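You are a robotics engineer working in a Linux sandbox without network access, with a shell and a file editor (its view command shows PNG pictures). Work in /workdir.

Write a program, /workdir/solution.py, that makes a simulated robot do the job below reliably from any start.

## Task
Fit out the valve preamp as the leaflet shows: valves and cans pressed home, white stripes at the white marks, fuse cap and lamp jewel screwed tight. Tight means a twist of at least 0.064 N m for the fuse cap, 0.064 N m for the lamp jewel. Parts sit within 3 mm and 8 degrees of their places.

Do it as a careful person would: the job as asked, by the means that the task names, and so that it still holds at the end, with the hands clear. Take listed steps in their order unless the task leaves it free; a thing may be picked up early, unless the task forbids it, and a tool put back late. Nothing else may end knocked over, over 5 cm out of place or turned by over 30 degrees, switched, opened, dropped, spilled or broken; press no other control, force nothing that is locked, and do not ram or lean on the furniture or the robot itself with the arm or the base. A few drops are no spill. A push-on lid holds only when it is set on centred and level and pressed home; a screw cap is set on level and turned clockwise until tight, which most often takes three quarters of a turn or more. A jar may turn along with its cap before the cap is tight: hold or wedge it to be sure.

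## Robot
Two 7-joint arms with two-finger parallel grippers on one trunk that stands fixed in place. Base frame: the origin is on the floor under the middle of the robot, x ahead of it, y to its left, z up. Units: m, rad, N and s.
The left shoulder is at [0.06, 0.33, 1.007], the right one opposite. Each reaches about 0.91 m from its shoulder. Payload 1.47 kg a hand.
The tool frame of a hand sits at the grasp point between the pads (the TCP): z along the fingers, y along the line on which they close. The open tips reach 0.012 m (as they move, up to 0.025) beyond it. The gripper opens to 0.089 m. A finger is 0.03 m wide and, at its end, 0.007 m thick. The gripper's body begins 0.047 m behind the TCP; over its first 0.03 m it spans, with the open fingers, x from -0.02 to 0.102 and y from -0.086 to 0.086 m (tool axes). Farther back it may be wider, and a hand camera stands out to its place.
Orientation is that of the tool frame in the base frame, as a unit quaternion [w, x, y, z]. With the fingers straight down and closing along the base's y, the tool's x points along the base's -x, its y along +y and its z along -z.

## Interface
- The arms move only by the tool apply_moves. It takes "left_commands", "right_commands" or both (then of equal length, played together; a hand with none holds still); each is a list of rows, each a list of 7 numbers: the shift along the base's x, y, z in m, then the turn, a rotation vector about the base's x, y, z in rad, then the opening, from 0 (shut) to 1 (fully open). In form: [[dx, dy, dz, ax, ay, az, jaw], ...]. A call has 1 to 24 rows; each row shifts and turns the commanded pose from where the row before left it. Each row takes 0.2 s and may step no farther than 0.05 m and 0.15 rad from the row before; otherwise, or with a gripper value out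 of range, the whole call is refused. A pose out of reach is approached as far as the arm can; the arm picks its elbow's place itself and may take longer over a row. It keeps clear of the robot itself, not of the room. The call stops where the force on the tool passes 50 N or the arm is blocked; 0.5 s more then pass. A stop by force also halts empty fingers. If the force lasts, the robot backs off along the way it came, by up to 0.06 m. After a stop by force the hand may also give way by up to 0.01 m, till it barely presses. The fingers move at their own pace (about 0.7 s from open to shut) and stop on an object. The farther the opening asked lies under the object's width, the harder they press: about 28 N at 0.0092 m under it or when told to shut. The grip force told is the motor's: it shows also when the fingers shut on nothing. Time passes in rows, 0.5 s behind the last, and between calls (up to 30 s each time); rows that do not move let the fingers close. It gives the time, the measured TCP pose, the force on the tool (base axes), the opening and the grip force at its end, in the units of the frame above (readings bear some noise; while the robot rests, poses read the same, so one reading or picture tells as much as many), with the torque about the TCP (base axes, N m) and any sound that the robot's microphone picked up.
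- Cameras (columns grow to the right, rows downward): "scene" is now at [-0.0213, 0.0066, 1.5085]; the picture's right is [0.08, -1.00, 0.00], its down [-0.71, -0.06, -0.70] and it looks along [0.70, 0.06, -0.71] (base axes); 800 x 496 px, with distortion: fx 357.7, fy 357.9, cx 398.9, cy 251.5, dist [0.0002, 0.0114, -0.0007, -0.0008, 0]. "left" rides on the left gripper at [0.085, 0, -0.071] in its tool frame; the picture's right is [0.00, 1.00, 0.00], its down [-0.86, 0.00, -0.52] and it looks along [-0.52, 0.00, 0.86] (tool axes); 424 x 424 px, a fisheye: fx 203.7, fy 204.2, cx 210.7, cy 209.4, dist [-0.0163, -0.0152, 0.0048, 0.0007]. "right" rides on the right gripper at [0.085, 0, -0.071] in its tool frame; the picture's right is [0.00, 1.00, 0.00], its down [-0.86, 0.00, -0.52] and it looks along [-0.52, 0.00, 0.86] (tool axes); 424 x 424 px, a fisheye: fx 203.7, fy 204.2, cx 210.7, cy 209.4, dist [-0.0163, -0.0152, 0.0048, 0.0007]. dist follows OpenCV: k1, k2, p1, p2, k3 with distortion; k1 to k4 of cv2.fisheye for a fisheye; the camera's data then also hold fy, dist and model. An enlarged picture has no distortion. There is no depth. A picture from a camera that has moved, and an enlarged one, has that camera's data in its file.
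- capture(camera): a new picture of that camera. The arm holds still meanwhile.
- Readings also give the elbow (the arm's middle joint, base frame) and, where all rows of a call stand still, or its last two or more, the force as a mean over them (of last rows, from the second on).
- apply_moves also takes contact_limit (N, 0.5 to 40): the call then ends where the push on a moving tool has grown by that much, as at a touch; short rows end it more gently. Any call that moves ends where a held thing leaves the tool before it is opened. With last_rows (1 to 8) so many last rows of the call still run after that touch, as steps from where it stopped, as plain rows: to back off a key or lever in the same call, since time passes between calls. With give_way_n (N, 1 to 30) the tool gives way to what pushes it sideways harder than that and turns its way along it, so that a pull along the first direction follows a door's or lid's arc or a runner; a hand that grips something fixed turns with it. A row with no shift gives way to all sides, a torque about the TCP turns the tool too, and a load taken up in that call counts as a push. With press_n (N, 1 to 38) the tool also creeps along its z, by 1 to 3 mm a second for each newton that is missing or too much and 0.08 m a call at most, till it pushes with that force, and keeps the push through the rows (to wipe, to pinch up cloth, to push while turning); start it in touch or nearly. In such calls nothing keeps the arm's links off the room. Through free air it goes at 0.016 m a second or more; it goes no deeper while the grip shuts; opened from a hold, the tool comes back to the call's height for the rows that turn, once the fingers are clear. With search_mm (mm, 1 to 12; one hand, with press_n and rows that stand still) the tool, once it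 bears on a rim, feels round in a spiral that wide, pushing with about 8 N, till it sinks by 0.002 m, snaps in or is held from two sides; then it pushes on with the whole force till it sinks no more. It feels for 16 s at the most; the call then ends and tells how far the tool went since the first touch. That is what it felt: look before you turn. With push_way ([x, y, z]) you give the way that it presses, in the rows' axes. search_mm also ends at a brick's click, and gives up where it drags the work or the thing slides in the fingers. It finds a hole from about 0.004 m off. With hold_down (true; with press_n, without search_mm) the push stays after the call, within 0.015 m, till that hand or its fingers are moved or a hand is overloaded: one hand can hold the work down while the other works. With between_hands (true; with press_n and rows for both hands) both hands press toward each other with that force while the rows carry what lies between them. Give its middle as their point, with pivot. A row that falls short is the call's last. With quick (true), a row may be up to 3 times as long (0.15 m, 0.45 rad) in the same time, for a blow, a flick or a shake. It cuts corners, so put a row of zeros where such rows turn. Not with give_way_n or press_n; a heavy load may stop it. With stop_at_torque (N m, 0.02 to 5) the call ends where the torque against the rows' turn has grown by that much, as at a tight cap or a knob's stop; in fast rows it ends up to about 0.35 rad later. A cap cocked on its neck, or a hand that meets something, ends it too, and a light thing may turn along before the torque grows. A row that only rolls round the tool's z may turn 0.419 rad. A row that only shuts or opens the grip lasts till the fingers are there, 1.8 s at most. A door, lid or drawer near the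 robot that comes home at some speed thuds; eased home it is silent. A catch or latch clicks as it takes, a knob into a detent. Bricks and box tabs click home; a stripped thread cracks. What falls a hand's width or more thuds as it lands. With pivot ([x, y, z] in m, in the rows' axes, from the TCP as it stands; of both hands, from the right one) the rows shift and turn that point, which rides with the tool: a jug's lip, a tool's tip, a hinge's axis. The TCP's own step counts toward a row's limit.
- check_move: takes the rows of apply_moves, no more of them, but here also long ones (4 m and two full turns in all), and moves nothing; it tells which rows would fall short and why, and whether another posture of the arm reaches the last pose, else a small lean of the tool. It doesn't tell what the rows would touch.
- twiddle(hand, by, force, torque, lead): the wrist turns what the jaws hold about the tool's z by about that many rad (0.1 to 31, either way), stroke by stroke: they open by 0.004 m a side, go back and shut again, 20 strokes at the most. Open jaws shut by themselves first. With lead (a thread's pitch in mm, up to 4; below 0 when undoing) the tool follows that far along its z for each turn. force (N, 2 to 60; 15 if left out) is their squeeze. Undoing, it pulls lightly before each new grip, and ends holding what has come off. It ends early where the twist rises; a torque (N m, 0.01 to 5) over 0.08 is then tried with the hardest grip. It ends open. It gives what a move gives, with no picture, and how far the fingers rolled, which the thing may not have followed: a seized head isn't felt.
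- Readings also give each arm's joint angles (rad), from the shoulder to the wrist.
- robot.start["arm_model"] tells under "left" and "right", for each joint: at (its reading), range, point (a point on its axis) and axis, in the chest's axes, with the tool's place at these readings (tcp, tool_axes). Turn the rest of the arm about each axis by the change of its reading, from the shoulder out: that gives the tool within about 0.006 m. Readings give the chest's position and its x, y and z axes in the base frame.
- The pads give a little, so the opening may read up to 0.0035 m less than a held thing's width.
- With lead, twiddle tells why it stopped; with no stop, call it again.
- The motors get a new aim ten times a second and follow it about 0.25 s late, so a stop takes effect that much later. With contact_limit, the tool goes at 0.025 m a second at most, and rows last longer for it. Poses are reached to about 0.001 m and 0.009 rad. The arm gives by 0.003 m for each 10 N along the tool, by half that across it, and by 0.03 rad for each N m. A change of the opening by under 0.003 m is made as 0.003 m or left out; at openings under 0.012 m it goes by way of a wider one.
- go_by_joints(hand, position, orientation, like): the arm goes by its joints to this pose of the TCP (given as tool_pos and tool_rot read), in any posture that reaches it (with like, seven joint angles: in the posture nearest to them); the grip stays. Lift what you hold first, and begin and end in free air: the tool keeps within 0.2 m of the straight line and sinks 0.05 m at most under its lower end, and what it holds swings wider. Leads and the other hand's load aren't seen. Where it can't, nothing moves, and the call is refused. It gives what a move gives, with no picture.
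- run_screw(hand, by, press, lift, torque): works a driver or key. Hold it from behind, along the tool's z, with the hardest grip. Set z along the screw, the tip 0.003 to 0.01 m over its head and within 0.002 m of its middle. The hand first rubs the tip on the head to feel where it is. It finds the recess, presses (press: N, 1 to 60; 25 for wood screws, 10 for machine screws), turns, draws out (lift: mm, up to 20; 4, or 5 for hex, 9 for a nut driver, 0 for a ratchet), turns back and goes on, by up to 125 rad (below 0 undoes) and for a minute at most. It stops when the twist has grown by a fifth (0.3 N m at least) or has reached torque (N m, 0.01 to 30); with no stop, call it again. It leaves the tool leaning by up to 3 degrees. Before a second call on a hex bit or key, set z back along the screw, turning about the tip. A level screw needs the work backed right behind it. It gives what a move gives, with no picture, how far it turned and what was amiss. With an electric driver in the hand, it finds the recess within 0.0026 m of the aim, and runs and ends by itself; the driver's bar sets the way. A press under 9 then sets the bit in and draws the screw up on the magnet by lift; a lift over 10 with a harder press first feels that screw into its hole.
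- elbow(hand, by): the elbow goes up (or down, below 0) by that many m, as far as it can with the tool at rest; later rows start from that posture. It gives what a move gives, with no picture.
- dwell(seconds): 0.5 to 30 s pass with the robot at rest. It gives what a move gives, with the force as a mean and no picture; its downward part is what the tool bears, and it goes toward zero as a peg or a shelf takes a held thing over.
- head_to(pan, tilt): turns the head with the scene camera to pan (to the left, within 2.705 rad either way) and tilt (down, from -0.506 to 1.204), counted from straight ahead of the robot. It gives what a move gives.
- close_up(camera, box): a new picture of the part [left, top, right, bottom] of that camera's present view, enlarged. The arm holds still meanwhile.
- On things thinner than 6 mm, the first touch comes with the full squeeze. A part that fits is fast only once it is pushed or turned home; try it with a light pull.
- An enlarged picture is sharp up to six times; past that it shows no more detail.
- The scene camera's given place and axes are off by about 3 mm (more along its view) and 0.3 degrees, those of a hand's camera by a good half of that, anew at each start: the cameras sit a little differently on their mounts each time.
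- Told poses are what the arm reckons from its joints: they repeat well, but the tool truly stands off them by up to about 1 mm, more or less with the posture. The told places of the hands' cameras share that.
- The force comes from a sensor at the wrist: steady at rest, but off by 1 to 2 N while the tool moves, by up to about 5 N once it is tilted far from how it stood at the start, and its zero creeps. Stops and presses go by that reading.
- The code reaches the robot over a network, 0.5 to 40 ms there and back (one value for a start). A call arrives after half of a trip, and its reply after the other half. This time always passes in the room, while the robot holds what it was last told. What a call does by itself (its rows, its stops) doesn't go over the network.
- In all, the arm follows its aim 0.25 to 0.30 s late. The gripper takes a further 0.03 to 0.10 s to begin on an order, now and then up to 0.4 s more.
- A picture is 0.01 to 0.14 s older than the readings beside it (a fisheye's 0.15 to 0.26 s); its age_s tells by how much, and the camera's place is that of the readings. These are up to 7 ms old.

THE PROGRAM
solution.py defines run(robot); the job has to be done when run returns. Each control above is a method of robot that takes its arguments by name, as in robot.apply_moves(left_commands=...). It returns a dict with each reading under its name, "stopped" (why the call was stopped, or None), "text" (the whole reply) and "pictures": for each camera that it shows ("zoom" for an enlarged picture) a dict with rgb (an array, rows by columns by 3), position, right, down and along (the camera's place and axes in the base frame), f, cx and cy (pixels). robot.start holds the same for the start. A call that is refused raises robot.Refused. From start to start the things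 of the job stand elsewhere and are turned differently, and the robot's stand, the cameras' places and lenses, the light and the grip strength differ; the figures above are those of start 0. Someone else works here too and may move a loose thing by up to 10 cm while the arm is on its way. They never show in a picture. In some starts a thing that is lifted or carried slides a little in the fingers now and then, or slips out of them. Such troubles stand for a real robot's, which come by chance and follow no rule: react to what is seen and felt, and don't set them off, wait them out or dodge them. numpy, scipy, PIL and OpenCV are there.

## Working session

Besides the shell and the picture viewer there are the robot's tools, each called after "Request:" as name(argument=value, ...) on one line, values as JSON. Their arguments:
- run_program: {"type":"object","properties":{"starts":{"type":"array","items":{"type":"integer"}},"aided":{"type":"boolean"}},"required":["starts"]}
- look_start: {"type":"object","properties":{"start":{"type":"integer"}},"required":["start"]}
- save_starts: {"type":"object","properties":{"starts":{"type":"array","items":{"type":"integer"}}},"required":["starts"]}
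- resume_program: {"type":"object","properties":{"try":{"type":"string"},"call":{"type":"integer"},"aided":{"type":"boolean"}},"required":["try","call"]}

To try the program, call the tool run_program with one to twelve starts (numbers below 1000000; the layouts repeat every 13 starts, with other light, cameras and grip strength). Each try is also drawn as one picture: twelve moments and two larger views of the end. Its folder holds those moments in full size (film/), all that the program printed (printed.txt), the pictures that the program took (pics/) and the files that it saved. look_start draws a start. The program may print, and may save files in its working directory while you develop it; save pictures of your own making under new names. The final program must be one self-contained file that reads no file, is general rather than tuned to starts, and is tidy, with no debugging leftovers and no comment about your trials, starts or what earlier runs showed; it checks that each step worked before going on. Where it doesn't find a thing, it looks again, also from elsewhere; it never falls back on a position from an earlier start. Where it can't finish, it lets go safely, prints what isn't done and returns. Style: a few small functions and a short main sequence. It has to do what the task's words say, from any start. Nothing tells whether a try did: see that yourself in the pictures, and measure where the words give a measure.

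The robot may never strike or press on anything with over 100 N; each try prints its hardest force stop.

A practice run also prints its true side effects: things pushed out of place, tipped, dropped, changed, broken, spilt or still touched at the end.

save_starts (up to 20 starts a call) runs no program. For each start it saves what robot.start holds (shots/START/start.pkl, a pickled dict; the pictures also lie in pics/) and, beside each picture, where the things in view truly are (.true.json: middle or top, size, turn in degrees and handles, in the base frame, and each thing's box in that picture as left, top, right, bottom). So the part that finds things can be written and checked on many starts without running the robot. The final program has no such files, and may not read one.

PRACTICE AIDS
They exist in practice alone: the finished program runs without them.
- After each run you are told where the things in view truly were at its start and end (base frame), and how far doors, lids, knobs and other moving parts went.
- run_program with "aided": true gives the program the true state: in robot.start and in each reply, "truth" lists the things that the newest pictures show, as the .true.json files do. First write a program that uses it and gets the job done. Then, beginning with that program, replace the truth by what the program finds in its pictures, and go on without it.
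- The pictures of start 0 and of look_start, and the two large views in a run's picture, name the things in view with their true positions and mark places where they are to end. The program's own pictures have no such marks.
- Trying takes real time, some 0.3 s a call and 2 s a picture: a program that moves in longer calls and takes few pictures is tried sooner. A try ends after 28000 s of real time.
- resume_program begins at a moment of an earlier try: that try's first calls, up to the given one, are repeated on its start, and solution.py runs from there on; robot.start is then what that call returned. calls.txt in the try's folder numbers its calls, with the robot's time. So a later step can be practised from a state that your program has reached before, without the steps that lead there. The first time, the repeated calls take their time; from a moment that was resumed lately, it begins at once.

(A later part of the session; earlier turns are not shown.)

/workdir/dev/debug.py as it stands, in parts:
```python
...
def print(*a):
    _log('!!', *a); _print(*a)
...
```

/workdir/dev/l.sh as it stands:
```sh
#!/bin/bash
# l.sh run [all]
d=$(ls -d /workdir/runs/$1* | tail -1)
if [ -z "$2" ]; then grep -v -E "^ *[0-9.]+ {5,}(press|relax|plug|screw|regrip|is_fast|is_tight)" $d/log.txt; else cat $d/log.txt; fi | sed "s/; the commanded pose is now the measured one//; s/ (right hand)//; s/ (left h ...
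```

View /workdir/tmp/m.png

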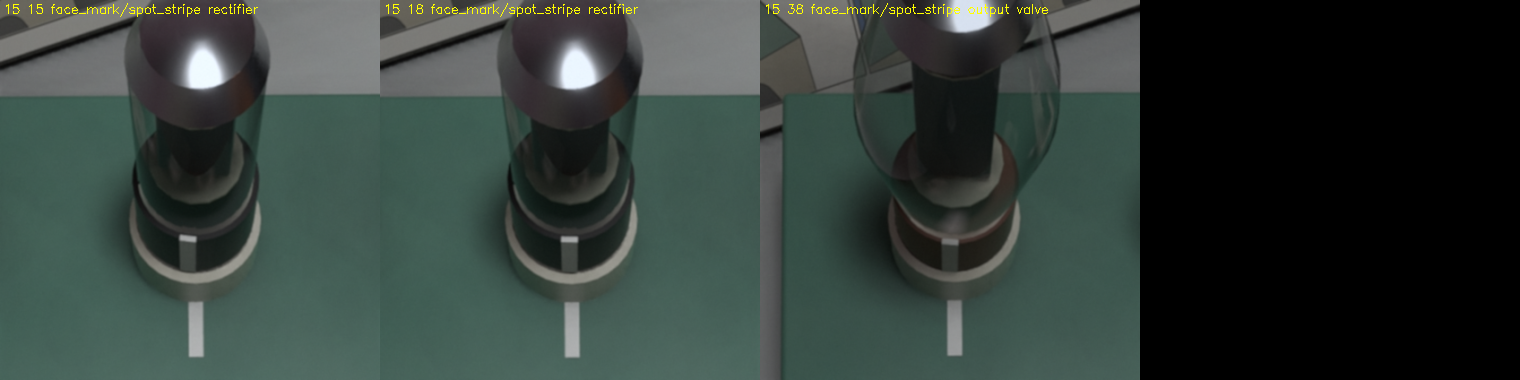

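Request:
run_program(starts=[116,117,118,119,120,121,122,123,124,125,126,127], aided=true)

```text
start 116: the program ran to its end; ended at 285 s after 222 calls; force stops 0; side effects: none; picture: runs/043_start116/film.png
truly, at the start (base frame, m): valve preamp middle [0.817, -0.034, 0.797], turned -91.0 degrees; output valve middle [0.735, 0.287, 0.799], turned -40.0 degrees; rectifier valve middle [0.73, 0.215, 0.789], turned -145.0 degrees; small valve middle [0.664, 0.22, 0.782], turned -95.0 degrees; small valve middle [0.67, 0.292, 0.782], turned -95.0 degrees; small valve middle [0.61, 0.297, 0.782], turned -95.0 degrees; shield can middle [0.654, -0.133, 0.772], turned -94.0 degrees; shield can middle [0.612, -0.214, 0.772], turned -77.0 degrees; shield can middle [0.649, -0.035, 0.772], turned -103.0 degrees; fuse cap middle [0.551, -0.111, 0.753], turned -115.0 degrees; lamp jewel middle [0.698, -0.158, 0.752], turned -78.0 degrees; door lever middle [0.339, 0.522, 1.021], turned to -0.0 degrees (shut 0.0, open 40.0); tall block middle [0.57, -0.282, 0.78], turned -93.0 degrees; tall block middle [0.643, -0.282, 0.78], turned -87.0 degrees; short block middle [0.563, -0.356, 0.755], turned -86.0 degrees; extra tall block middle [0.727, -0.278, 0.792], turned -94.0 degrees
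truly, at the end (base frame, m): valve preamp middle [0.817, -0.034, 0.797], turned -91.0 degrees; fuse middle [0.604, 0.225, 0.761], turned -95.0 degrees; output valve middle [0.859, 0.065, 0.85], turned -96.0 degrees; rectifier valve middle [0.859, -0.013, 0.84], turned -96.0 degrees; small valve middle [0.664, 0.22, 0.782], turned -95.0 degrees; small valve middle [0.67, 0.292, 0.782], turned -94.0 degrees; small valve middle [0.61, 0.296, 0.782], turned -94.0 degrees; shield can middle [0.654, -0.133, 0.772], turned -94.0 degrees; shield can middle [0.612, -0.214, 0.772], turned -77.0 degrees; shield can middle [0.649, -0.035, 0.772], turned -103.0 degrees; fuse cap middle [0.551, -0.111, 0.753], turned -115.0 degrees; lamp jewel middle [0.698, -0.158, 0.752], turned -78.0 degrees; door lever middle [0.339, 0.522, 1.021], turned to -0.0 degrees (shut 0.0, open 40.0); door middle [0.05, 0.522, 0.999], turned to 0.0 degrees (shut 0.0, open 100.0); tall block middle [0.57, -0.282, 0.78], turned -93.0 degrees; short block middle [0.563, -0.356, 0.755], turned -86.0 degrees
truly, parts that move: door lever turns from 0 (shut) to 40 (open) degrees: -0 at the start, -0 to -0 on the way, -0 at the end; door turns from 0 (shut) to 100 (open) degrees: 0 at the start, 0 to 0 on the way, 0 at the end
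Not done: valve V3, valve V2, valve V1, red can, yellow can, blue can, fuse, lamp jewel, fuse cap

start 117: the program ran to its end; ended at 289 s after 228 calls; force stops 0; side effects: none; picture: runs/043_start117/film.png
truly, at the start (base frame, m): valve preamp middle [0.772, 0.012, 0.797], turned -93.0 degrees; output valve middle [0.744, 0.297, 0.799], turned -62.0 degrees; rectifier valve middle [0.712, 0.233, 0.789], turned -167.0 degrees; small valve middle [0.653, 0.263, 0.782], turned -117.0 degrees; small valve middle [0.685, 0.327, 0.782], turned -117.0 degrees; small valve middle [0.632, 0.354, 0.782], turned -117.0 degrees; shield can middle [0.641, -0.139, 0.772], turned -56.0 degrees; shield can middle [0.754, -0.201, 0.772], turned -79.0 degrees; shield can middle [0.636, 0.003, 0.772], turned -104.0 degrees; fuse cap middle [0.644, -0.082, 0.753], turned -116.0 degrees; lamp jewel middle [0.591, -0.059, 0.752], turned -52.0 degrees; door lever middle [0.339, 0.522, 1.021], turned to -0.0 degrees (shut 0.0, open 40.0); valve holder middle [0.673, 0.293, 0.75], turned -117.0 degrees; tall block middle [0.57, -0.282, 0.78], turned -93.0 degrees
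truly, at the end (base frame, m): valve preamp middle [0.772, 0.012, 0.797], turned -93.0 degrees; fuse middle [0.599, 0.29, 0.761], turned -117.0 degrees; output valve middle [0.816, 0.11, 0.851], turned -92.0 degrees; rectifier valve middle [0.814, 0.031, 0.84], turned -94.0 degrees; small valve middle [0.653, 0.263, 0.782], turned -117.0 degrees; small valve middle [0.686, 0.327, 0.782], turned -117.0 degrees; small valve middle [0.632, 0.354, 0.782], turned -117.0 degrees; shield can middle [0.641, -0.139, 0.772], turned -56.0 degrees; shield can middle [0.754, -0.201, 0.772], turned -79.0 degrees; shield can middle [0.636, 0.003, 0.772], turned -104.0 degrees; fuse cap middle [0.644, -0.082, 0.753], turned -116.0 degrees; lamp jewel middle [0.591, -0.059, 0.752], turned -52.0 degrees; door lever middle [0.339, 0.522, 1.021], turned to -0.0 degrees (shut 0.0, open 40.0); door middle [0.05, 0.522, 0.999], turned to 0.0 degrees (shut 0.0, open 100.0); tall block middle [0.57, -0.282, 0.78], turned -93.0 degrees; short block middle [0.563, -0.356, 0.755], turned -86.0 degrees
truly, parts that move: door lever turns from 0 (shut) to 40 (open) degrees: -0 at the start, -0 to -0 on the way, -0 at the end; door turns from 0 (shut) to 100 (open) degrees: 0 at the start, 0 to 0 on the way, 0 at the end
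first look: stopped (left hand): the arm was blocked; the commanded pose is now the measured one
Not done: valve V3, valve V2, valve V1, red can, yellow can, blue can, fuse, lamp jewel, fuse cap

start 118: the program ran to its end; ended at 289 s after 228 calls; force stops 0; side effects: none; picture: runs/043_start118/film.png
truly, at the start (base frame, m): valve preamp middle [0.811, 0.031, 0.797], turned -91.0 degrees; output valve middle [0.727, 0.343, 0.799], turned -51.0 degrees; rectifier valve middle [0.707, 0.274, 0.789], turned -156.0 degrees; small valve middle [0.644, 0.293, 0.782], turned -106.0 degrees; small valve middle [0.664, 0.362, 0.782], turned -106.0 degrees; small valve middle [0.607, 0.379, 0.782], turned -106.0 degrees; shield can middle [0.693, -0.159, 0.772], turned -103.0 degrees; shield can middle [0.623, -0.219, 0.772], turned -111.0 degrees; shield can middle [0.648, -0.093, 0.772], turned -101.0 degrees; fuse cap middle [0.693, -0.229, 0.753], turned -115.0 degrees; lamp jewel middle [0.551, -0.168, 0.752], turned -108.0 degrees; door lever middle [0.339, 0.522, 1.021], turned to -0.0 degrees (shut 0.0, open 40.0); valve holder middle [0.658, 0.327, 0.75], turned -106.0 degrees; tall block middle [0.57, -0.282, 0.78], turned -93.0 degrees; door middle [0.05, 0.522, 0.999], turned to 0.0 degrees (shut 0.0, open 100.0); tall block middle [0.643, -0.282, 0.78], turned -87.0 degrees
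truly, at the end (base frame, m): valve preamp middle [0.811, 0.031, 0.797], turned -91.0 degrees; fuse middle [0.586, 0.31, 0.761], turned -106.0 degrees; output valve middle [0.852, 0.131, 0.851], turned -89.0 degrees; rectifier valve middle [0.852, 0.052, 0.84], turned -92.0 degrees; small valve middle [0.644, 0.293, 0.782], turned -106.0 degrees; small valve middle [0.664, 0.362, 0.782], turned -106.0 degrees; small valve middle [0.607, 0.379, 0.782], turned -106.0 degrees; shield can middle [0.693, -0.159, 0.772], turned -103.0 degrees; shield can middle [0.623, -0.219, 0.772], turned -111.0 degrees; shield can middle [0.648, -0.093, 0.772], turned -101.0 degrees; fuse cap middle [0.693, -0.229, 0.753], turned -115.0 degrees; lamp jewel middle [0.551, -0.168, 0.752], turned -108.0 degrees; door lever middle [0.339, 0.522, 1.021], turned to -0.0 degrees (shut 0.0, open 40.0); door middle [0.05, 0.522, 0.999], turned to 0.0 degrees (shut 0.0, open 100.0); tall block middle [0.57, -0.282, 0.78], turned -93.0 degrees; short block middle [0.563, -0.356, 0.755], turned -86.0 degrees
truly, parts that move: door lever turns from 0 (shut) to 40 (open) degrees: -0 at the start, -0 to -0 on the way, -0 at the end; door turns from 0 (shut) to 100 (open) degrees: 0 at the start, 0 to 0 on the way, 0 at the end
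Not done: valve V3, valve V2, valve V1, red can, yellow can, blue can, fuse, lamp jewel, fuse cap

start 119: the program ran to its end; ended at 311 s after 235 calls; force stops 0; side effects: none; picture: runs/043_start119/film.png
truly, at the start (base frame, m): valve preamp middle [0.809, 0.005, 0.797], turned -100.0 degrees; output valve middle [0.72, 0.312, 0.799], turned -55.0 degrees; rectifier valve middle [0.695, 0.244, 0.789], turned -160.0 degrees; small valve middle [0.633, 0.267, 0.782], turned -110.0 degrees; small valve middle [0.658, 0.335, 0.782], turned -110.0 degrees; small valve middle [0.602, 0.356, 0.782], turned -110.0 degrees; shield can middle [0.754, -0.195, 0.772], turned -66.0 degrees; shield can middle [0.651, -0.143, 0.772], turned -80.0 degrees; shield can middle [0.589, -0.073, 0.772], turned -85.0 degrees; fuse cap middle [0.656, 0.021, 0.753], turned -80.0 degrees; lamp jewel middle [0.582, -0.222, 0.752], turned -108.0 degrees; door lever middle [0.339, 0.522, 1.021], turned to -0.0 degrees (shut 0.0, open 40.0); tall block middle [0.57, -0.282, 0.78], turned -94.0 degrees; valve holder middle [0.649, 0.3, 0.75], turned -110.0 degrees; door middle [0.05, 0.522, 0.999], turned to 0.0 degrees (shut 0.0, open 100.0); tall block middle [0.643, -0.282, 0.78], turned -87.0 degrees
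truly, at the end (base frame, m): valve preamp middle [0.809, 0.005, 0.797], turned -100.0 degrees; fuse middle [0.577, 0.288, 0.761], turned -111.0 degrees; output valve middle [0.865, 0.096, 0.85], turned -101.0 degrees; rectifier valve middle [0.853, 0.019, 0.84], turned -99.0 degrees; small valve middle [0.633, 0.267, 0.782], turned -111.0 degrees; small valve middle [0.658, 0.334, 0.782], turned -111.0 degrees; small valve middle [0.602, 0.356, 0.782], turned -111.0 degrees; shield can middle [0.754, -0.195, 0.772], turned -66.0 degrees; shield can middle [0.651, -0.143, 0.772], turned -80.0 degrees; shield can middle [0.589, -0.073, 0.772], turned -85.0 degrees; fuse cap middle [0.656, 0.021, 0.753], turned -80.0 degrees; lamp jewel middle [0.582, -0.222, 0.752], turned -108.0 degrees; door lever middle [0.339, 0.522, 1.021], turned to -0.0 degrees (shut 0.0, open 40.0); door middle [0.05, 0.522, 0.999], turned to 0.0 degrees (shut 0.0, open 100.0); tall block middle [0.57, -0.282, 0.78], turned -94.0 degrees; short block middle [0.563, -0.356, 0.755], turned -86.0 degrees
truly, parts that move: door lever turns from 0 (shut) to 40 (open) degrees: -0 at the start, -0 to -0 on the way, -0 at the end; door turns from 0 (shut) to 100 (open) degrees: 0 at the start, 0 to 0 on the way, 0 at the end
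Not done: valve V3, valve V2, valve V1, red can, yellow can, blue can, fuse, lamp jewel, fuse cap

start 120: the program ran to its end; ended at 356 s after 269 calls; force stops 0; side effects: none; picture: runs/043_start120/film.png
truly, at the start (base frame, m): valve preamp middle [0.782, -0.044, 0.797], turned -91.0 degrees; output valve middle [0.717, 0.312, 0.799], turned 0.0 degrees; rectifier valve middle [0.758, 0.254, 0.789], turned -105.0 degrees; small valve middle [0.705, 0.215, 0.782], turned -55.0 degrees; small valve middle [0.663, 0.274, 0.782], turned -55.0 degrees; small valve middle [0.614, 0.239, 0.782], turned -55.0 degrees; shield can middle [0.661, -0.159, 0.772], turned -92.0 degrees; shield can middle [0.631, -0.226, 0.772], turned -109.0 degrees; shield can middle [0.626, 0.007, 0.772], turned -89.0 degrees; fuse cap middle [0.661, -0.078, 0.753], turned -56.0 degrees; lamp jewel middle [0.583, -0.162, 0.752], turned -85.0 degrees; tall block middle [0.57, -0.282, 0.78], turned -94.0 degrees; door lever middle [0.339, 0.522, 1.021], turned to -0.0 degrees (shut 0.0, open 40.0); tall block middle [0.643, -0.282, 0.78], turned -87.0 degrees; short block middle [0.563, -0.356, 0.755], turned -86.0 degrees; valve holder middle [0.687, 0.247, 0.75], turned -55.0 degrees
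truly, at the end (base frame, m): valve preamp middle [0.782, -0.044, 0.797], turned -91.0 degrees; fuse middle [0.664, 0.195, 0.761], turned -51.0 degrees; output valve middle [0.824, 0.056, 0.85], turned -92.0 degrees; rectifier valve middle [0.824, -0.023, 0.84], turned -91.0 degrees; small valve middle [0.711, 0.233, 0.782], turned -52.0 degrees; small valve middle [0.666, 0.289, 0.782], turned -50.0 degrees; small valve middle [0.619, 0.251, 0.782], turned -50.0 degrees; shield can middle [0.661, -0.159, 0.772], turned -92.0 degrees; shield can middle [0.631, -0.226, 0.772], turned -109.0 degrees; shield can middle [0.626, 0.007, 0.772], turned -89.0 degrees; fuse cap middle [0.661, -0.078, 0.753], turned -56.0 degrees; lamp jewel middle [0.583, -0.162, 0.752], turned -85.0 degrees; door lever middle [0.339, 0.522, 1.021], turned to -0.0 degrees (shut 0.0, open 40.0); door middle [0.05, 0.522, 0.999], turned to 0.0 degrees (shut 0.0, open 100.0); tall block middle [0.57, -0.282, 0.78], turned -94.0 degrees; short block middle [0.563, -0.356, 0.755], turned -86.0 degrees
truly, parts that move: door lever turns from 0 (shut) to 40 (open) degrees: -0 at the start, -0 to -0 on the way, -0 at the end; door turns from 0 (shut) to 100 (open) degrees: 0 at the start, 0 to 0 on the way, 0 at the end
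Not done: valve V3, valve V2, valve V1, red can, yellow can, blue can, fuse, lamp jewel, fuse cap

start 121: the program ran to its end; ended at 274 s after 220 calls; force stops 0; side effects: none; picture: runs/043_start121/film.png
truly, at the start (base frame, m): valve preamp middle [0.797, -0.038, 0.797], turned -100.0 degrees; output valve middle [0.708, 0.28, 0.799], turned -65.0 degrees; rectifier valve middle [0.672, 0.218, 0.789], turned -170.0 degrees; small valve middle [0.615, 0.251, 0.782], turned -120.0 degrees; small valve middle [0.651, 0.313, 0.782], turned -120.0 degrees; small valve middle [0.599, 0.343, 0.782], turned -120.0 degrees; shield can middle [0.554, -0.051, 0.772], turned -116.0 degrees; shield can middle [0.629, -0.162, 0.772], turned -70.0 degrees; shield can middle [0.583, 0.024, 0.772], turned -121.0 degrees; fuse cap middle [0.618, -0.075, 0.753], turned -79.0 degrees; lamp jewel middle [0.524, -0.19, 0.752], turned -85.0 degrees; door lever middle [0.339, 0.522, 1.021], turned to -0.0 degrees (shut 0.0, open 40.0); valve holder middle [0.636, 0.28, 0.75], turned -120.0 degrees; tall block middle [0.57, -0.282, 0.78], turned -94.0 degrees; door middle [0.05, 0.522, 0.999], turned to 0.0 degrees (shut 0.0, open 100.0); tall block middle [0.643, -0.282, 0.78], turned -87.0 degrees
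truly, at the end (base frame, m): valve preamp middle [0.797, -0.038, 0.797], turned -100.0 degrees; fuse middle [0.563, 0.281, 0.761], turned -120.0 degrees; output valve middle [0.854, 0.052, 0.851], turned -99.0 degrees; rectifier valve middle [0.842, -0.024, 0.84], turned -100.0 degrees; small valve middle [0.615, 0.251, 0.782], turned -120.0 degrees; small valve middle [0.651, 0.313, 0.782], turned -120.0 degrees; small valve middle [0.599, 0.343, 0.782], turned -120.0 degrees; shield can middle [0.554, -0.051, 0.772], turned -116.0 degrees; shield can middle [0.629, -0.162, 0.772], turned -70.0 degrees; shield can middle [0.583, 0.024, 0.772], turned -121.0 degrees; fuse cap middle [0.618, -0.075, 0.753], turned -79.0 degrees; lamp jewel middle [0.524, -0.19, 0.752], turned -85.0 degrees; door lever middle [0.339, 0.522, 1.021], turned to -0.0 degrees (shut 0.0, open 40.0); door middle [0.05, 0.522, 0.999], turned to 0.0 degrees (shut 0.0, open 100.0); tall block middle [0.57, -0.282, 0.78], turned -94.0 degrees; short block middle [0.563, -0.356, 0.755], turned -86.0 degrees
truly, parts that move: door lever turns from 0 (shut) to 40 (open) degrees: -0 at the start, -0 to -0 on the way, -0 at the end; door turns from 0 (shut) to 100 (open) degrees: 0 at the start, 0 to 0 on the way, 0 at the end
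Not done: valve V3, valve V2, valve V1, red can, yellow can, blue can, fuse, lamp jewel, fuse cap

start 122: the program ran to its end; ended at 331 s after 259 calls; force stops 0; side effects: none; picture: runs/043_start122/film.png
truly, at the start (base frame, m): valve preamp middle [0.78, -0.035, 0.797], turned -90.0 degrees; output valve middle [0.674, 0.341, 0.799], turned -14.0 degrees; rectifier valve middle [0.699, 0.274, 0.789], turned -119.0 degrees; small valve middle [0.638, 0.251, 0.782], turned -69.0 degrees; small valve middle [0.612, 0.318, 0.782], turned -69.0 degrees; small valve middle [0.556, 0.296, 0.782], turned -69.0 degrees; shield can middle [0.613, -0.169, 0.772], turned -98.0 degrees; shield can middle [0.649, -0.225, 0.772], turned -105.0 degrees; shield can middle [0.583, -0.045, 0.772], turned -125.0 degrees; fuse cap middle [0.542, -0.146, 0.753], turned -112.0 degrees; lamp jewel middle [0.599, -0.234, 0.752], turned -121.0 degrees; door lever middle [0.339, 0.522, 1.021], turned to -0.0 degrees (shut 0.0, open 40.0); tall block middle [0.57, -0.282, 0.78], turned -94.0 degrees; valve holder middle [0.629, 0.286, 0.75], turned -69.0 degrees; door middle [0.05, 0.522, 0.999], turned to 0.0 degrees (shut 0.0, open 100.0); tall block middle [0.643, -0.282, 0.78], turned -87.0 degrees
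truly, at the end (base frame, m): valve preamp middle [0.78, -0.035, 0.797], turned -90.0 degrees; fuse middle [0.584, 0.233, 0.761], turned -67.0 degrees; output valve middle [0.819, 0.066, 0.851], turned -88.0 degrees; rectifier valve middle [0.82, -0.012, 0.84], turned -93.0 degrees; small valve middle [0.639, 0.256, 0.782], turned -68.0 degrees; small valve middle [0.612, 0.322, 0.782], turned -68.0 degrees; small valve middle [0.557, 0.299, 0.782], turned -67.0 degrees; shield can middle [0.613, -0.169, 0.772], turned -98.0 degrees; shield can middle [0.649, -0.225, 0.772], turned -105.0 degrees; shield can middle [0.583, -0.045, 0.772], turned -125.0 degrees; fuse cap middle [0.542, -0.146, 0.753], turned -112.0 degrees; lamp jewel middle [0.599, -0.234, 0.752], turned -121.0 degrees; door lever middle [0.339, 0.522, 1.021], turned to -0.0 degrees (shut 0.0, open 40.0); door middle [0.05, 0.522, 0.999], turned to 0.0 degrees (shut 0.0, open 100.0); tall block middle [0.57, -0.282, 0.78], turned -94.0 degrees; short block middle [0.563, -0.356, 0.755], turned -86.0 degrees
truly, parts that move: door lever turns from 0 (shut) to 40 (open) degrees: -0 at the start, -0 to -0 on the way, -0 at the end; door turns from 0 (shut) to 100 (open) degrees: 0 at the start, 0 to 0 on the way, 0 at the end
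Not done: valve V3, valve V2, valve V1, red can, yellow can, blue can, fuse, lamp jewel, fuse cap

start 123: the program ran to its end; ended at 293 s after 234 calls; force stops 0; side effects: none; picture: runs/043_start123/film.png
truly, at the start (base frame, m): valve preamp middle [0.816, -0.027, 0.797], turned -82.0 degrees; output valve middle [0.729, 0.313, 0.799], turned -22.0 degrees; rectifier valve middle [0.745, 0.243, 0.789], turned -127.0 degrees; small valve middle [0.681, 0.228, 0.782], turned -77.0 degrees; small valve middle [0.665, 0.298, 0.782], turned -77.0 degrees; small valve middle [0.606, 0.284, 0.782], turned -77.0 degrees; shield can middle [0.654, -0.148, 0.772], turned -83.0 degrees; shield can middle [0.665, -0.23, 0.772], turned -89.0 degrees; shield can middle [0.653, -0.045, 0.772], turned -67.0 degrees; fuse cap middle [0.558, -0.032, 0.753], turned -90.0 degrees; lamp jewel middle [0.57, -0.212, 0.752], turned -92.0 degrees; door lever middle [0.339, 0.522, 1.021], turned to -0.0 degrees (shut 0.0, open 40.0); tall block middle [0.57, -0.282, 0.78], turned -94.0 degrees; tall block middle [0.643, -0.282, 0.78], turned -87.0 degrees; short block middle [0.563, -0.356, 0.755], turned -86.0 degrees; medium block middle [0.646, -0.356, 0.767], turned -94.0 degrees
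truly, at the end (base frame, m): valve preamp middle [0.816, -0.027, 0.797], turned -82.0 degrees; fuse middle [0.623, 0.214, 0.761], turned -77.0 degrees; output valve middle [0.842, 0.077, 0.85], turned -81.0 degrees; rectifier valve middle [0.854, 0.0, 0.84], turned -83.0 degrees; small valve middle [0.681, 0.228, 0.782], turned -77.0 degrees; small valve middle [0.665, 0.298, 0.782], turned -77.0 degrees; small valve middle [0.606, 0.284, 0.782], turned -77.0 degrees; shield can middle [0.654, -0.148, 0.772], turned -83.0 degrees; shield can middle [0.665, -0.23, 0.772], turned -89.0 degrees; shield can middle [0.653, -0.045, 0.772], turned -67.0 degrees; fuse cap middle [0.558, -0.032, 0.753], turned -90.0 degrees; lamp jewel middle [0.57, -0.212, 0.752], turned -92.0 degrees; door lever middle [0.339, 0.522, 1.021], turned to -0.0 degrees (shut 0.0, open 40.0); door middle [0.05, 0.522, 0.999], turned to 0.0 degrees (shut 0.0, open 100.0); tall block middle [0.57, -0.282, 0.78], turned -94.0 degrees; short block middle [0.563, -0.356, 0.755], turned -86.0 degrees
truly, parts that move: door lever turns from 0 (shut) to 40 (open) degrees: -0 at the start, -0 to -0 on the way, -0 at the end; door turns from 0 (shut) to 100 (open) degrees: 0 at the start, 0 to 0 on the way, 0 at the end
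Not done: valve V3, valve V2, valve V1, red can, yellow can, blue can, fuse, lamp jewel, fuse cap

start 124: the program ran to its end; ended at 268 s after 212 calls; force stops 0; side effects: none; picture: runs/043_start124/film.png
truly, at the start (base frame, m): valve preamp middle [0.779, 0.023, 0.797], turned -88.0 degrees; output valve middle [0.708, 0.346, 0.799], turned -28.0 degrees; rectifier valve middle [0.717, 0.275, 0.789], turned -133.0 degrees; small valve middle [0.652, 0.266, 0.782], turned -83.0 degrees; small valve middle [0.642, 0.337, 0.782], turned -83.0 degrees; small valve middle [0.583, 0.329, 0.782], turned -83.0 degrees; shield can middle [0.561, -0.065, 0.772], turned -111.0 degrees; shield can middle [0.527, -0.15, 0.772], turned -90.0 degrees; shield can middle [0.588, -0.007, 0.772], turned -51.0 degrees; fuse cap middle [0.711, -0.172, 0.753], turned -58.0 degrees; lamp jewel middle [0.578, -0.202, 0.752], turned -100.0 degrees; door lever middle [0.339, 0.522, 1.021], turned to -0.0 degrees (shut 0.0, open 40.0); tall block middle [0.57, -0.282, 0.78], turned -94.0 degrees; tall block middle [0.643, -0.282, 0.78], turned -87.0 degrees; valve holder middle [0.651, 0.302, 0.75], turned -83.0 degrees; short block middle [0.563, -0.356, 0.755], turned -86.0 degrees
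truly, at the end (base frame, m): valve preamp middle [0.779, 0.023, 0.797], turned -88.0 degrees; fuse middle [0.592, 0.258, 0.761], turned -83.0 degrees; output valve middle [0.817, 0.124, 0.85], turned -85.0 degrees; rectifier valve middle [0.819, 0.046, 0.84], turned -88.0 degrees; small valve middle [0.652, 0.265, 0.782], turned -83.0 degrees; small valve middle [0.643, 0.337, 0.782], turned -83.0 degrees; small valve middle [0.583, 0.329, 0.782], turned -83.0 degrees; shield can middle [0.561, -0.065, 0.772], turned -111.0 degrees; shield can middle [0.527, -0.15, 0.772], turned -90.0 degrees; shield can middle [0.588, -0.007, 0.772], turned -51.0 degrees; fuse cap middle [0.711, -0.172, 0.753], turned -58.0 degrees; lamp jewel middle [0.578, -0.202, 0.752], turned -100.0 degrees; door lever middle [0.339, 0.522, 1.021], turned to -0.0 degrees (shut 0.0, open 40.0); door middle [0.05, 0.522, 0.999], turned to 0.0 degrees (shut 0.0, open 100.0); tall block middle [0.57, -0.282, 0.78], turned -94.0 degrees; short block middle [0.563, -0.356, 0.755], turned -86.0 degrees
truly, parts that move: door lever turns from 0 (shut) to 40 (open) degrees: -0 at the start, -0 to -0 on the way, -0 at the end; door turns from 0 (shut) to 100 (open) degrees: 0 at the start, 0 to 0 on the way, 0 at the end
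Not done: valve V3, valve V2, valve V1, red can, yellow can, blue can, fuse, lamp jewel, fuse cap

start 125: the program ran to its end; ended at 351 s after 266 calls; force stops 0; side effects: none; picture: runs/043_start125/film.png
truly, at the start (base frame, m): valve preamp middle [0.798, -0.028, 0.797], turned -92.0 degrees; output valve middle [0.663, 0.352, 0.799], turned -3.0 degrees; rectifier valve middle [0.702, 0.291, 0.789], turned -108.0 degrees; small valve middle [0.646, 0.256, 0.782], turned -58.0 degrees; small valve middle [0.608, 0.316, 0.782], turned -58.0 degrees; small valve middle [0.557, 0.284, 0.782], turned -58.0 degrees; shield can middle [0.627, -0.139, 0.772], turned -84.0 degrees; shield can middle [0.641, -0.226, 0.772], turned -107.0 degrees; shield can middle [0.673, -0.042, 0.772], turned -96.0 degrees; fuse cap middle [0.565, -0.172, 0.753], turned -90.0 degrees; lamp jewel middle [0.553, -0.074, 0.752], turned -123.0 degrees; door lever middle [0.339, 0.522, 1.021], turned to -0.0 degrees (shut 0.0, open 40.0); valve holder middle [0.63, 0.288, 0.75], turned -58.0 degrees; short block middle [0.567, -0.572, 0.755], turned -92.0 degrees; short block middle [0.569, -0.5, 0.755], turned -88.0 degrees; short block middle [0.566, -0.644, 0.755], turned -94.0 degrees
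truly, at the end (base frame, m): valve preamp middle [0.798, -0.028, 0.797], turned -92.0 degrees; fuse middle [0.596, 0.223, 0.761], turned -58.0 degrees; output valve middle [0.84, 0.072, 0.851], turned -91.0 degrees; rectifier valve middle [0.84, -0.007, 0.84], turned -96.0 degrees; small valve middle [0.647, 0.256, 0.782], turned -58.0 degrees; small valve middle [0.608, 0.316, 0.782], turned -58.0 degrees; small valve middle [0.557, 0.284, 0.782], turned -58.0 degrees; shield can middle [0.627, -0.139, 0.772], turned -84.0 degrees; shield can middle [0.641, -0.226, 0.772], turned -107.0 degrees; shield can middle [0.673, -0.042, 0.772], turned -96.0 degrees; fuse cap middle [0.565, -0.172, 0.753], turned -90.0 degrees; lamp jewel middle [0.553, -0.074, 0.752], turned -123.0 degrees; door lever middle [0.339, 0.522, 1.021], turned to -0.0 degrees (shut 0.0, open 40.0); door middle [0.05, 0.522, 0.999], turned to 0.0 degrees (shut 0.0, open 100.0); tall block middle [0.57, -0.282, 0.78], turned -94.0 degrees; short block middle [0.563, -0.356, 0.755], turned -86.0 degrees
truly, parts that move: door lever turns from 0 (shut) to 40 (open) degrees: -0 at the start, -0 to -0 on the way, -0 at the end; door turns from 0 (shut) to 100 (open) degrees: 0 at the start, 0 to 0 on the way, 0 at the end
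Not done: valve V3, valve V2, valve V1, red can, yellow can, blue can, fuse, lamp jewel, fuse cap

start 126: the program ran to its end; ended at 293 s after 228 calls; force stops 0; side effects: none; picture: runs/043_start126/film.png
truly, at the start (base frame, m): valve preamp middle [0.805, -0.004, 0.797], turned -86.0 degrees; output valve middle [0.736, 0.326, 0.799], turned -59.0 degrees; rectifier valve middle [0.708, 0.26, 0.789], turned -164.0 degrees; small valve middle [0.647, 0.287, 0.782], turned -114.0 degrees; small valve middle [0.676, 0.353, 0.782], turned -114.0 degrees; small valve middle [0.621, 0.377, 0.782], turned -114.0 degrees; shield can middle [0.639, -0.133, 0.772], turned -79.0 degrees; shield can middle [0.654, -0.214, 0.772], turned -78.0 degrees; shield can middle [0.635, 0.04, 0.772], turned -106.0 degrees; fuse cap middle [0.56, -0.11, 0.753], turned -69.0 degrees; lamp jewel middle [0.558, -0.175, 0.752], turned -74.0 degrees; door lever middle [0.339, 0.522, 1.021], turned to -0.0 degrees (shut 0.0, open 40.0); tall block middle [0.57, -0.282, 0.78], turned -94.0 degrees; tall block middle [0.643, -0.282, 0.78], turned -87.0 degrees; valve holder middle [0.665, 0.318, 0.75], turned -114.0 degrees; extra tall block middle [0.727, -0.278, 0.792], turned -94.0 degrees
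truly, at the end (base frame, m): valve preamp middle [0.805, -0.004, 0.797], turned -86.0 degrees; fuse middle [0.593, 0.31, 0.761], turned -113.0 degrees; output valve middle [0.84, 0.098, 0.85], turned -86.0 degrees; rectifier valve middle [0.845, 0.02, 0.84], turned -87.0 degrees; small valve middle [0.648, 0.287, 0.782], turned -113.0 degrees; small valve middle [0.677, 0.353, 0.782], turned -113.0 degrees; small valve middle [0.621, 0.376, 0.782], turned -113.0 degrees; shield can middle [0.639, -0.133, 0.772], turned -79.0 degrees; shield can middle [0.654, -0.214, 0.772], turned -78.0 degrees; shield can middle [0.635, 0.04, 0.772], turned -106.0 degrees; fuse cap middle [0.56, -0.11, 0.753], turned -69.0 degrees; lamp jewel middle [0.558, -0.175, 0.752], turned -74.0 degrees; door lever middle [0.339, 0.522, 1.021], turned to -0.0 degrees (shut 0.0, open 40.0); door middle [0.05, 0.522, 0.999], turned to 0.0 degrees (shut 0.0, open 100.0); tall block middle [0.57, -0.282, 0.78], turned -94.0 degrees; short block middle [0.563, -0.356, 0.755], turned -86.0 degrees
truly, parts that move: door lever turns from 0 (shut) to 40 (open) degrees: -0 at the start, -0 to -0 on the way, -0 at the end; door turns from 0 (shut) to 100 (open) degrees: 0 at the start, 0 to 0 on the way, 0 at the end
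Not done: valve V3, valve V2, valve V1, red can, yellow can, blue can, fuse, lamp jewel, fuse cap

start 127: the program ran to its end; ended at 296 s after 230 calls; force stops 0; side effects: none; picture: runs/043_start127/film.png
truly, at the start (base frame, m): valve preamp middle [0.841, -0.034, 0.797], turned -82.0 degrees; output valve middle [0.714, 0.335, 0.799], turned -38.0 degrees; rectifier valve middle [0.711, 0.263, 0.789], turned -143.0 degrees; small valve middle [0.645, 0.267, 0.782], turned -93.0 degrees; small valve middle [0.648, 0.339, 0.782], turned -93.0 degrees; small valve middle [0.588, 0.341, 0.782], turned -93.0 degrees; shield can middle [0.558, -0.041, 0.772], turned -113.0 degrees; shield can middle [0.644, -0.211, 0.772], turned -82.0 degrees; shield can middle [0.631, 0.019, 0.772], turned -99.0 degrees; fuse cap middle [0.706, 0.024, 0.753], turned -114.0 degrees; lamp jewel middle [0.579, -0.156, 0.752], turned -93.0 degrees; valve holder middle [0.651, 0.302, 0.75], turned -93.0 degrees; tall block middle [0.57, -0.282, 0.78], turned -94.0 degrees; tall block middle [0.643, -0.282, 0.78], turned -87.0 degrees; short block middle [0.563, -0.356, 0.755], turned -86.0 degrees; extra tall block middle [0.727, -0.278, 0.792], turned -94.0 degrees
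truly, at the end (base frame, m): valve preamp middle [0.841, -0.034, 0.797], turned -82.0 degrees; fuse middle [0.585, 0.269, 0.761], turned -93.0 degrees; output valve middle [0.867, 0.071, 0.851], turned -82.0 degrees; rectifier valve middle [0.879, -0.006, 0.84], turned -81.0 degrees; small valve middle [0.645, 0.266, 0.782], turned -93.0 degrees; small valve middle [0.649, 0.338, 0.782], turned -93.0 degrees; small valve middle [0.589, 0.341, 0.782], turned -93.0 degrees; shield can middle [0.558, -0.041, 0.772], turned -113.0 degrees; shield can middle [0.644, -0.211, 0.772], turned -82.0 degrees; shield can middle [0.631, 0.019, 0.772], turned -99.0 degrees; fuse cap middle [0.706, 0.024, 0.753], turned -114.0 degrees; lamp jewel middle [0.579, -0.156, 0.752], turned -93.0 degrees; door lever middle [0.339, 0.522, 1.021], turned to -0.0 degrees (shut 0.0, open 40.0); door middle [0.05, 0.522, 0.999], turned to 0.0 degrees (shut 0.0, open 100.0); tall block middle [0.57, -0.282, 0.78], turned -94.0 degrees; short block middle [0.563, -0.356, 0.755], turned -86.0 degrees
truly, parts that move: door turns from 0 (shut) to 100 (open) degrees: 0 at the start, 0 to 0 on the way, 0 at the end; door lever turns from 0 (shut) to 40 (open) degrees: -0 at the start, -0 to -0 on the way, -0 at the end
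Not done: valve V3, valve V2, valve V1, red can, yellow can, blue can, fuse, lamp jewel, fuse cap
```

```bash
cd /workdir && bash dev/l.sh 043_start117 | head -14; head -14 runs/043_start117/calls.txt; echo; bash dev/l.sh 043_start120 | grep -v -E "SOUND|socket|mount|UNLIKE|ELBOW" | cut -c1-110 | head -70; grep -h "socket score" runs/043*/log.txt | awk '{printf "%s ",$4}'; grep -l -E "blocked" runs/0[34]*/log.txt runs/0[34]*/printed.txt
```

```text
 0.0 mount [ 83.8 -0.5 -69.2] 0.7986717057496031
 0.0 mount [ 83.3 1.1 -68.5] 0.8007430627165378
 8.5 STOP align/survey stopped: the arm was blocked; the commanded pose is now th [0.4821, 0.3496, 1.0275] [0.2, -1.4, 1.3] [0.26, -0.04, -0.07] 0.0889
 8.5 UNLIKE [-1.55 -0.43 1.12 1.8 0.5 1.92 -0.44] [0.939, 0.548, -1.506, 1.676, 0.695, 1.934, -0.623]
 8.5 !! first look: stopped: the arm was blocked
 11.3 !! GLIDE left [0.36 0.3 1.13] [ 1.819 1.005 -2.452 2.033 0.613 1.922 -0.665]
 28.6 survey amp [ 0.7772 0.0049 -1.6219] holder [ 0.6732 0.2914 -2.0429] [('red', [641.0, -140.0]), ('yellow', [754.0, -202.0]), ('blue', [636.0, 2.0]), ('lamp', [591.0,
 31.6 align [-5.6 6.7 0. ] 0.5691822925069228
 31.6 == rectifier call 20
 34.1 survey amp [ 0.7716 0.0117 -1.6219] holder [ 0.6705 0.2936 -2.0398] [('red', [641.0, -140.0]), ('yellow', [756.0, -201.0]), ('blue', [636.0, 3.0]), ('lamp', [591.0,
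 34.1 grip left [ 35. -3. -22.] 
 41.5 ELBOW face_mark/carry [0.013, 0.3511, 1.2999] [0.4621, 0.2475, 1.0078] [0.325, -0.351, -0.094, 2.318, -0.084, 1.011, 0.433]
 48.2 spot_stripe fit score 0.47 [ 2.2 -0.4] TRUE-is [ 0.2 -0.1 0. ] tilt 0 yaw -167.0
 48.2 stripe None ('TRUE', 103)
1 2.3 s apply_moves
2 4.5 s apply_moves
3 5.7 s go_by_joints
4 6.9 s go_by_joints
5 8.5 s go_by_joints
6 11.3 s apply_moves
7 12.6 s go_by_joints
8 12.6 s close_up
9 15.7 s go_by_joints
10 16.7 s dwell
11 16.8 s close_up
12 21.4 s go_by_joints
13 22.9 s go_by_joints
14 24.9 s go_by_joints

 7.6 survey amp [ 0.7876 -0.0459 -1.597 ] holder [ 0.6931 0.2455 -0.9544] [('red', [667.0, -160.0]), ('yellow'
 16.1 align [-4.7 -0. 0. ] 0.5950082946321694
 16.1 == rectifier call 9
 20.5 survey amp [ 0.7828 -0.0459 -1.5959] holder [ 0.6883 0.2457 -0.955 ] [('red', [662.0, -160.0]), ('yellow
 20.5 grip left [ 45. 49. -25.] 
 33.7 spot_stripe fit score 0.52 [0.1 1.4] TRUE-is [-1.7 0.5 0. ] tilt 0 yaw -105.0
 33.7 stripe 170.7 ('TRUE', 165)
 33.7 sweep [-101. -6.] tilt 0
 42.8 take fit score 0.56 [-0.6 1.3] TRUE-is [-1.1 -0.8 0. ] tilt 0 yaw -105.0
 47.9 take fit score 0.51 [-0.2 1.2] TRUE-is [-0.9 -2. 0. ] tilt 0 yaw -105.0
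 59.7 spot_stripe fit score 0.52 [ 3.4 -0.8] TRUE-is [-1.4 0.8 0. ] tilt 0 yaw -23.0
 59.7 stripe -112.5 ('TRUE', -113)
 59.7 sweep [-31. -16.] tilt 0
 67.2 take fit score 0.51 [-2.3 0.4] TRUE-is [0.9 0.3 0. ] tilt 0 yaw -23.0
 72.2 take fit score 0.50 [-1.2 1. ] TRUE-is [ 2.1 -0.7 0. ] tilt 0 yaw -23.0
 84.5 spot_stripe fit score 0.51 [ 3.4 -1. ] TRUE-is [-1.3 0.3 0. ] tilt 0 yaw -19.0
 84.5 stripe -108.3 ('TRUE', -109)
 84.5 !! INJECT 10.5
 88.2 take fit score 0.78 [-1. -0.7] TRUE-is [-0.3 1. 0. ] tilt 0 yaw -19.0
 93.3 take fit score 0.69 [-0.4 0.3] TRUE-is [0.1 0.8 0. ] tilt 0 yaw -19.0
 102.3 seat score 0.70 [0.3 0.3]
 102.3 held [ 0. -0.3 -0.1 -0. ] score 0.52 w 0.0288 ('TRUE', array([-0.1, 0.5, -1.6]), 'tilt', 1, 'yaw-amp', 
 126.8 == check rectifier
 132.2 survey amp [ 0.7829 -0.0458 -1.5976] holder [ 0.6902 0.247 -0.9403] [('red', [662.0, -160.0]), ('yellow
 143.9 stripe -171.9 ('TRUE', -171)
 143.9 sweep [-35. -15.] tilt 45
 148.4 take fit score 0.64 [-0.1 0.9] TRUE-is [-0.4 1. 0. ] tilt 1 yaw -81.0
 153.5 take fit score 0.53 [-0.1 0.4] TRUE-is [-0.4 0.6 0. ] tilt 1 yaw -81.0
 162.8 stripe 179.8 ('TRUE', 179)
 162.8 == output valve call 126
 168.2 survey amp [ 0.7829 -0.0459 -1.5963] holder [ 0.6902 0.2469 -0.9414] [('red', [662.0, -160.0]), ('yello
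 168.2 grip left [ 35. -2. -20.] 
 184.5 spot_stripe fit score 0.47 [0.4 1.1] TRUE-is [-1.5 0.4 0. ] tilt 0 yaw 1.0
 184.5 stripe None ('TRUE', -89)
 184.5 sweep [-56. 54.] tilt 0
 189.9 take fit score 0.45 [-2.1 1.1] TRUE-is [ 0.6 -0.7 0. ] tilt 0 yaw 1.0
 195.4 take fit score 0.37 [-1.4 1.7] TRUE-is [ 2. -2.4 0. ] tilt 0 yaw 1.0
 207.2 spot_stripe fit score 0.49 [2.7 3.4] TRUE-is [-1.7 0.2 0. ] tilt 0 yaw 101.0
 207.2 stripe None ('TRUE', 11)
 207.2 sweep [-56. 54.] tilt 0
 212.7 take fit score 0.45 [-2. 1.] TRUE-is [ 0.3 -0.8 0. ] tilt 0 yaw 101.0
 218.3 take fit score 0.36 [-1.5 1.5] TRUE-is [ 1.8 -2.3 0. ] tilt 0 yaw 101.0
 230.8 spot_stripe fit score 0.48 [3.9 3.1] TRUE-is [-2.1 0.6 0. ] tilt 0 yaw -159.0
 230.8 stripe None ('TRUE', 111)
 230.8 sweep [-55. 55.] tilt 0
 236.4 take fit score 0.45 [-2.1 0.7] TRUE-is [-0. -0.1 0. ] tilt 0 yaw -159.0
 241.8 take fit score 0.38 [-1.4 2.1] TRUE-is [ 1.4 -2.2 0. ] tilt 0 yaw -159.0
 254.1 spot_stripe fit score 0.47 [3.3 3.2] TRUE-is [-1.9 -0.4 0. ] tilt 0 yaw -59.0
 254.1 stripe -147.8 ('TRUE', -149)
 254.1 sweep [-10. 15.] tilt 0
 260.3 take fit score 0.54 [-2.5 -0.7] TRUE-is [0.6 0.3 0. ] tilt 0 yaw -59.0
 265.8 take fit score 0.40 [-2.6 -0.3] TRUE-is [3.2 0.6 0. ] tilt 0 yaw -59.0
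 277.5 spot_stripe fit score 0.48 [ 5.4 -0.3] TRUE-is [-2.2 -0.1 0. ] tilt 0 yaw -74.0
 277.5 stripe -162.8 ('TRUE', -164)
 277.5 !! INJECT -6.7
 283.8 take fit score 0.63 [-1.5 -0.7] TRUE-is [-0.7 0.6 0. ] tilt 0 yaw -74.0
 289.3 take fit score 0.57 [-0.5 0.2] TRUE-is [-0.1 0.4 0. ] tilt 0 yaw -74.0
 297.0 seat score 0.69 [-0.5 0.9]
 297.0 held [-0.7 0.6 -0.8 -0.2] score 0.58 w 0.0429 ('TRUE', array([-0. , -0.5, -1.3]), 'tilt', 0, 'yaw-amp',
 318.4 == check output valve
 321.9 survey amp [ 0.7828 -0.0455 -1.595 ] holder [ 0.6927 0.2626 -0.895 ] [('red', [662.0, -160.0]), ('yello
 332.4 stripe 170.4 ('TRUE', 170)
 332.4 sweep [-35. -15.] tilt 40
 336.8 take fit score 0.46 [-2.9 2.4] TRUE-is [0.7 0.1 0. ] tilt 2 yaw -100.0
 342.5 take fit score 0.40 [-0.5 0.7] TRUE-is [ 1.2 -0.5 0. ] tilt 2 yaw -100.0
 352.1 stripe 177.2 ('TRUE', 178)
 355.7 !! Not done: valve V3, valve V2, valve V1, red can, yellow can, blue can, fuse, lamp jewel, fuse cap
 355.7 END
0.56 0.54 0.52 0.53 0.48 0.49 0.56 0.55 0.53 0.53 0.54 0.55 0.54 0.54 0.55 0.56 0.53 0.53 0.53 0.52 0.51 0.54 0.55 0.53 0.53 0.56 0.56 0.55 0.55 0.55 0.56 0.55 0.54 0.49 0.51 0.53 0.51 0.52 0.53 0.54 0.54 0.54 0.57 runs/040_start104/log.txt
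runs/043_start117/log.txt
runs/043_start117/printed.txt
```

View /workdir/runs/043_start117/film.png

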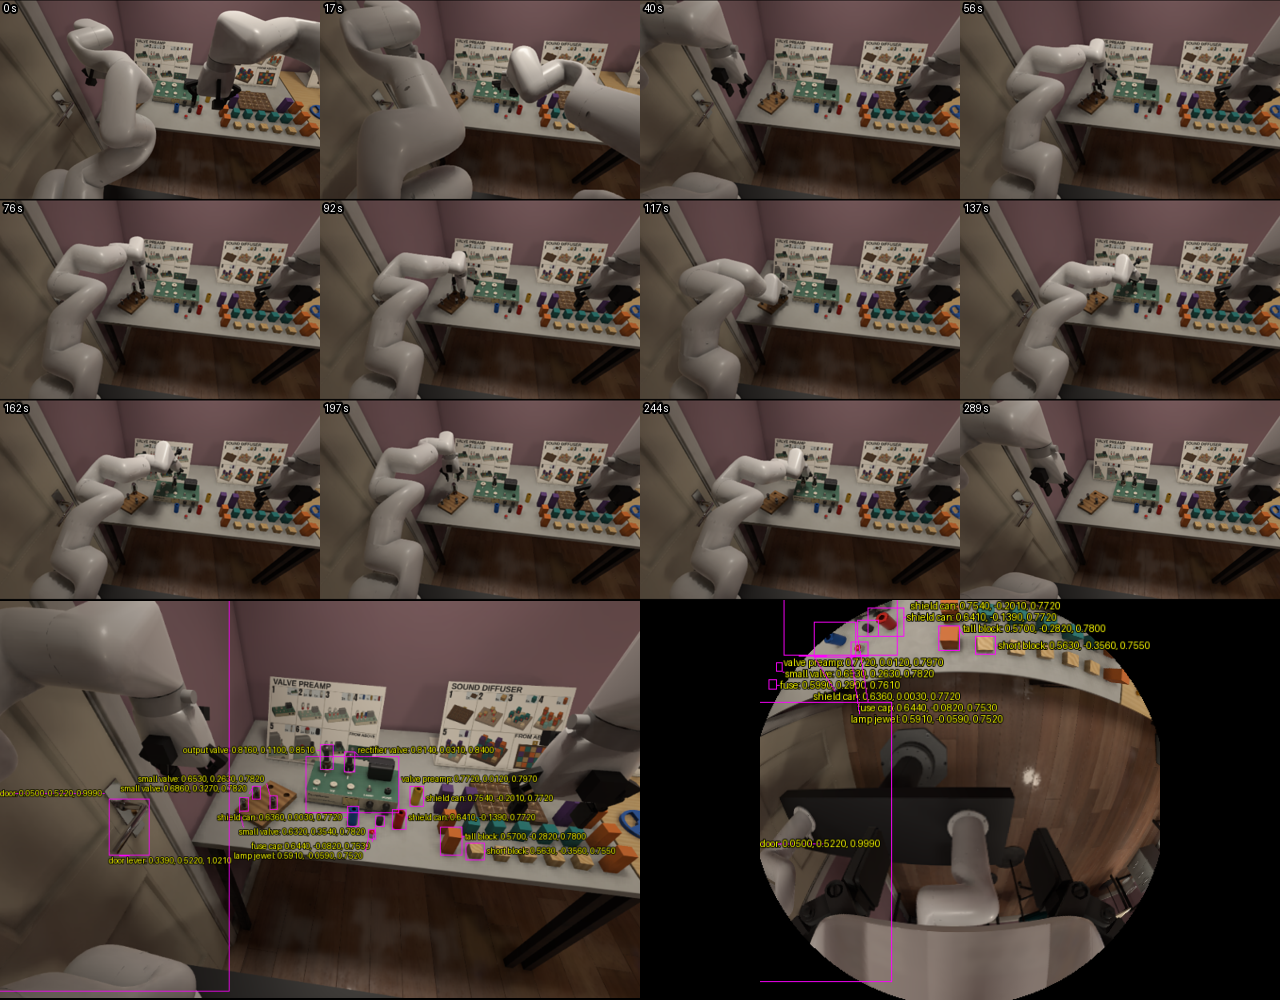

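```bash
cd /workdir && ls shots | tr '\n' ' '; echo; python3 - <<'E'
import pickle,glob,re,numpy as np
np.set_printoptions(precision=2,suppress=True,linewidth=200)
# fit errors by tilt
import collections
E=collections.defaultdict(list)
for f in sorted(glob.glob('runs/0[34]*/log.txt')):
    tilt=None;k=0;gt=None
    for l in open(f):
        m=re.search(r'grip \w+ \[ *([\d.]+)',l)
        if m: gt=tilt=float(m[1]);k=0
        if ' == ' in l: part=l.split('== ')[1].split()[0]
        m=re.search(r'sweep .* tilt (\d+)',l)
        if m: tilt=float(m[1]);k=0
        m=re.search(r'take fit .*TRUE-is \[ *([\d.-]+) +([\d.-]+)',l)
        if m and part in('rectifier','output','valve'):
            E[(part,int(tilt//10*10) if tilt!=15 else 15,k)].append(np.hypot(float(m[1]),float(m[2]))); k+=1
            if k==2: k=0;tilt=gt
for k in sorted(E): v=np.array(E[k]); print(k,len(v),'mean %.2f p90 %.2f max %.2f'%(v.mean(),np.percentile(v,90),v.max()))
E
```

```text
0 1 10 11 12 13 14 15 16 17 18 19 2 20 21 22 23 24 25 26 27 28 29 3 30 31 32 4 5 6 7 8 9 
('output', 0, 0) 70 mean 0.93 p90 1.59 max 2.24
('output', 0, 1) 70 mean 1.60 p90 2.85 max 3.44
('output', 30, 0) 16 mean 0.66 p90 1.00 max 1.04
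('output', 30, 1) 16 mean 0.69 p90 1.11 max 1.34
('output', 40, 0) 19 mean 0.69 p90 1.03 max 2.00
('output', 40, 1) 19 mean 0.63 p90 1.15 max 1.80
('output', 50, 0) 4 mean 0.72 p90 1.11 max 1.21
('output', 50, 1) 4 mean 0.79 p90 1.32 max 1.41
('rectifier', 0, 0) 91 mean 0.96 p90 1.46 max 2.93
('rectifier', 0, 1) 91 mean 1.44 p90 2.30 max 4.01
('rectifier', 30, 0) 7 mean 0.47 p90 0.69 max 0.76
('rectifier', 30, 1) 7 mean 0.69 p90 1.00 max 1.28
('rectifier', 40, 0) 17 mean 0.77 p90 1.19 max 1.73
('rectifier', 40, 1) 17 mean 0.70 p90 1.00 max 1.90
('rectifier', 50, 0) 23 mean 0.80 p90 1.39 max 1.80
('rectifier', 50, 1) 23 mean 0.77 p90 1.19 max 1.71
('valve', 30, 0) 67 mean 0.76 p90 1.22 max 4.21
('valve', 30, 1) 67 mean 0.71 p90 1.25 max 1.58
('valve', 40, 0) 2 mean 0.37 p90 0.56 max 0.61
('valve', 40, 1) 2 mean 0.37 p90 0.56 max 0.61
```

Request:
save_starts(starts=[117])

```text
shots/117: start.pkl, pics/000_scene.true.json, pics/000_right.true.json, pics/000_left.true.json
```

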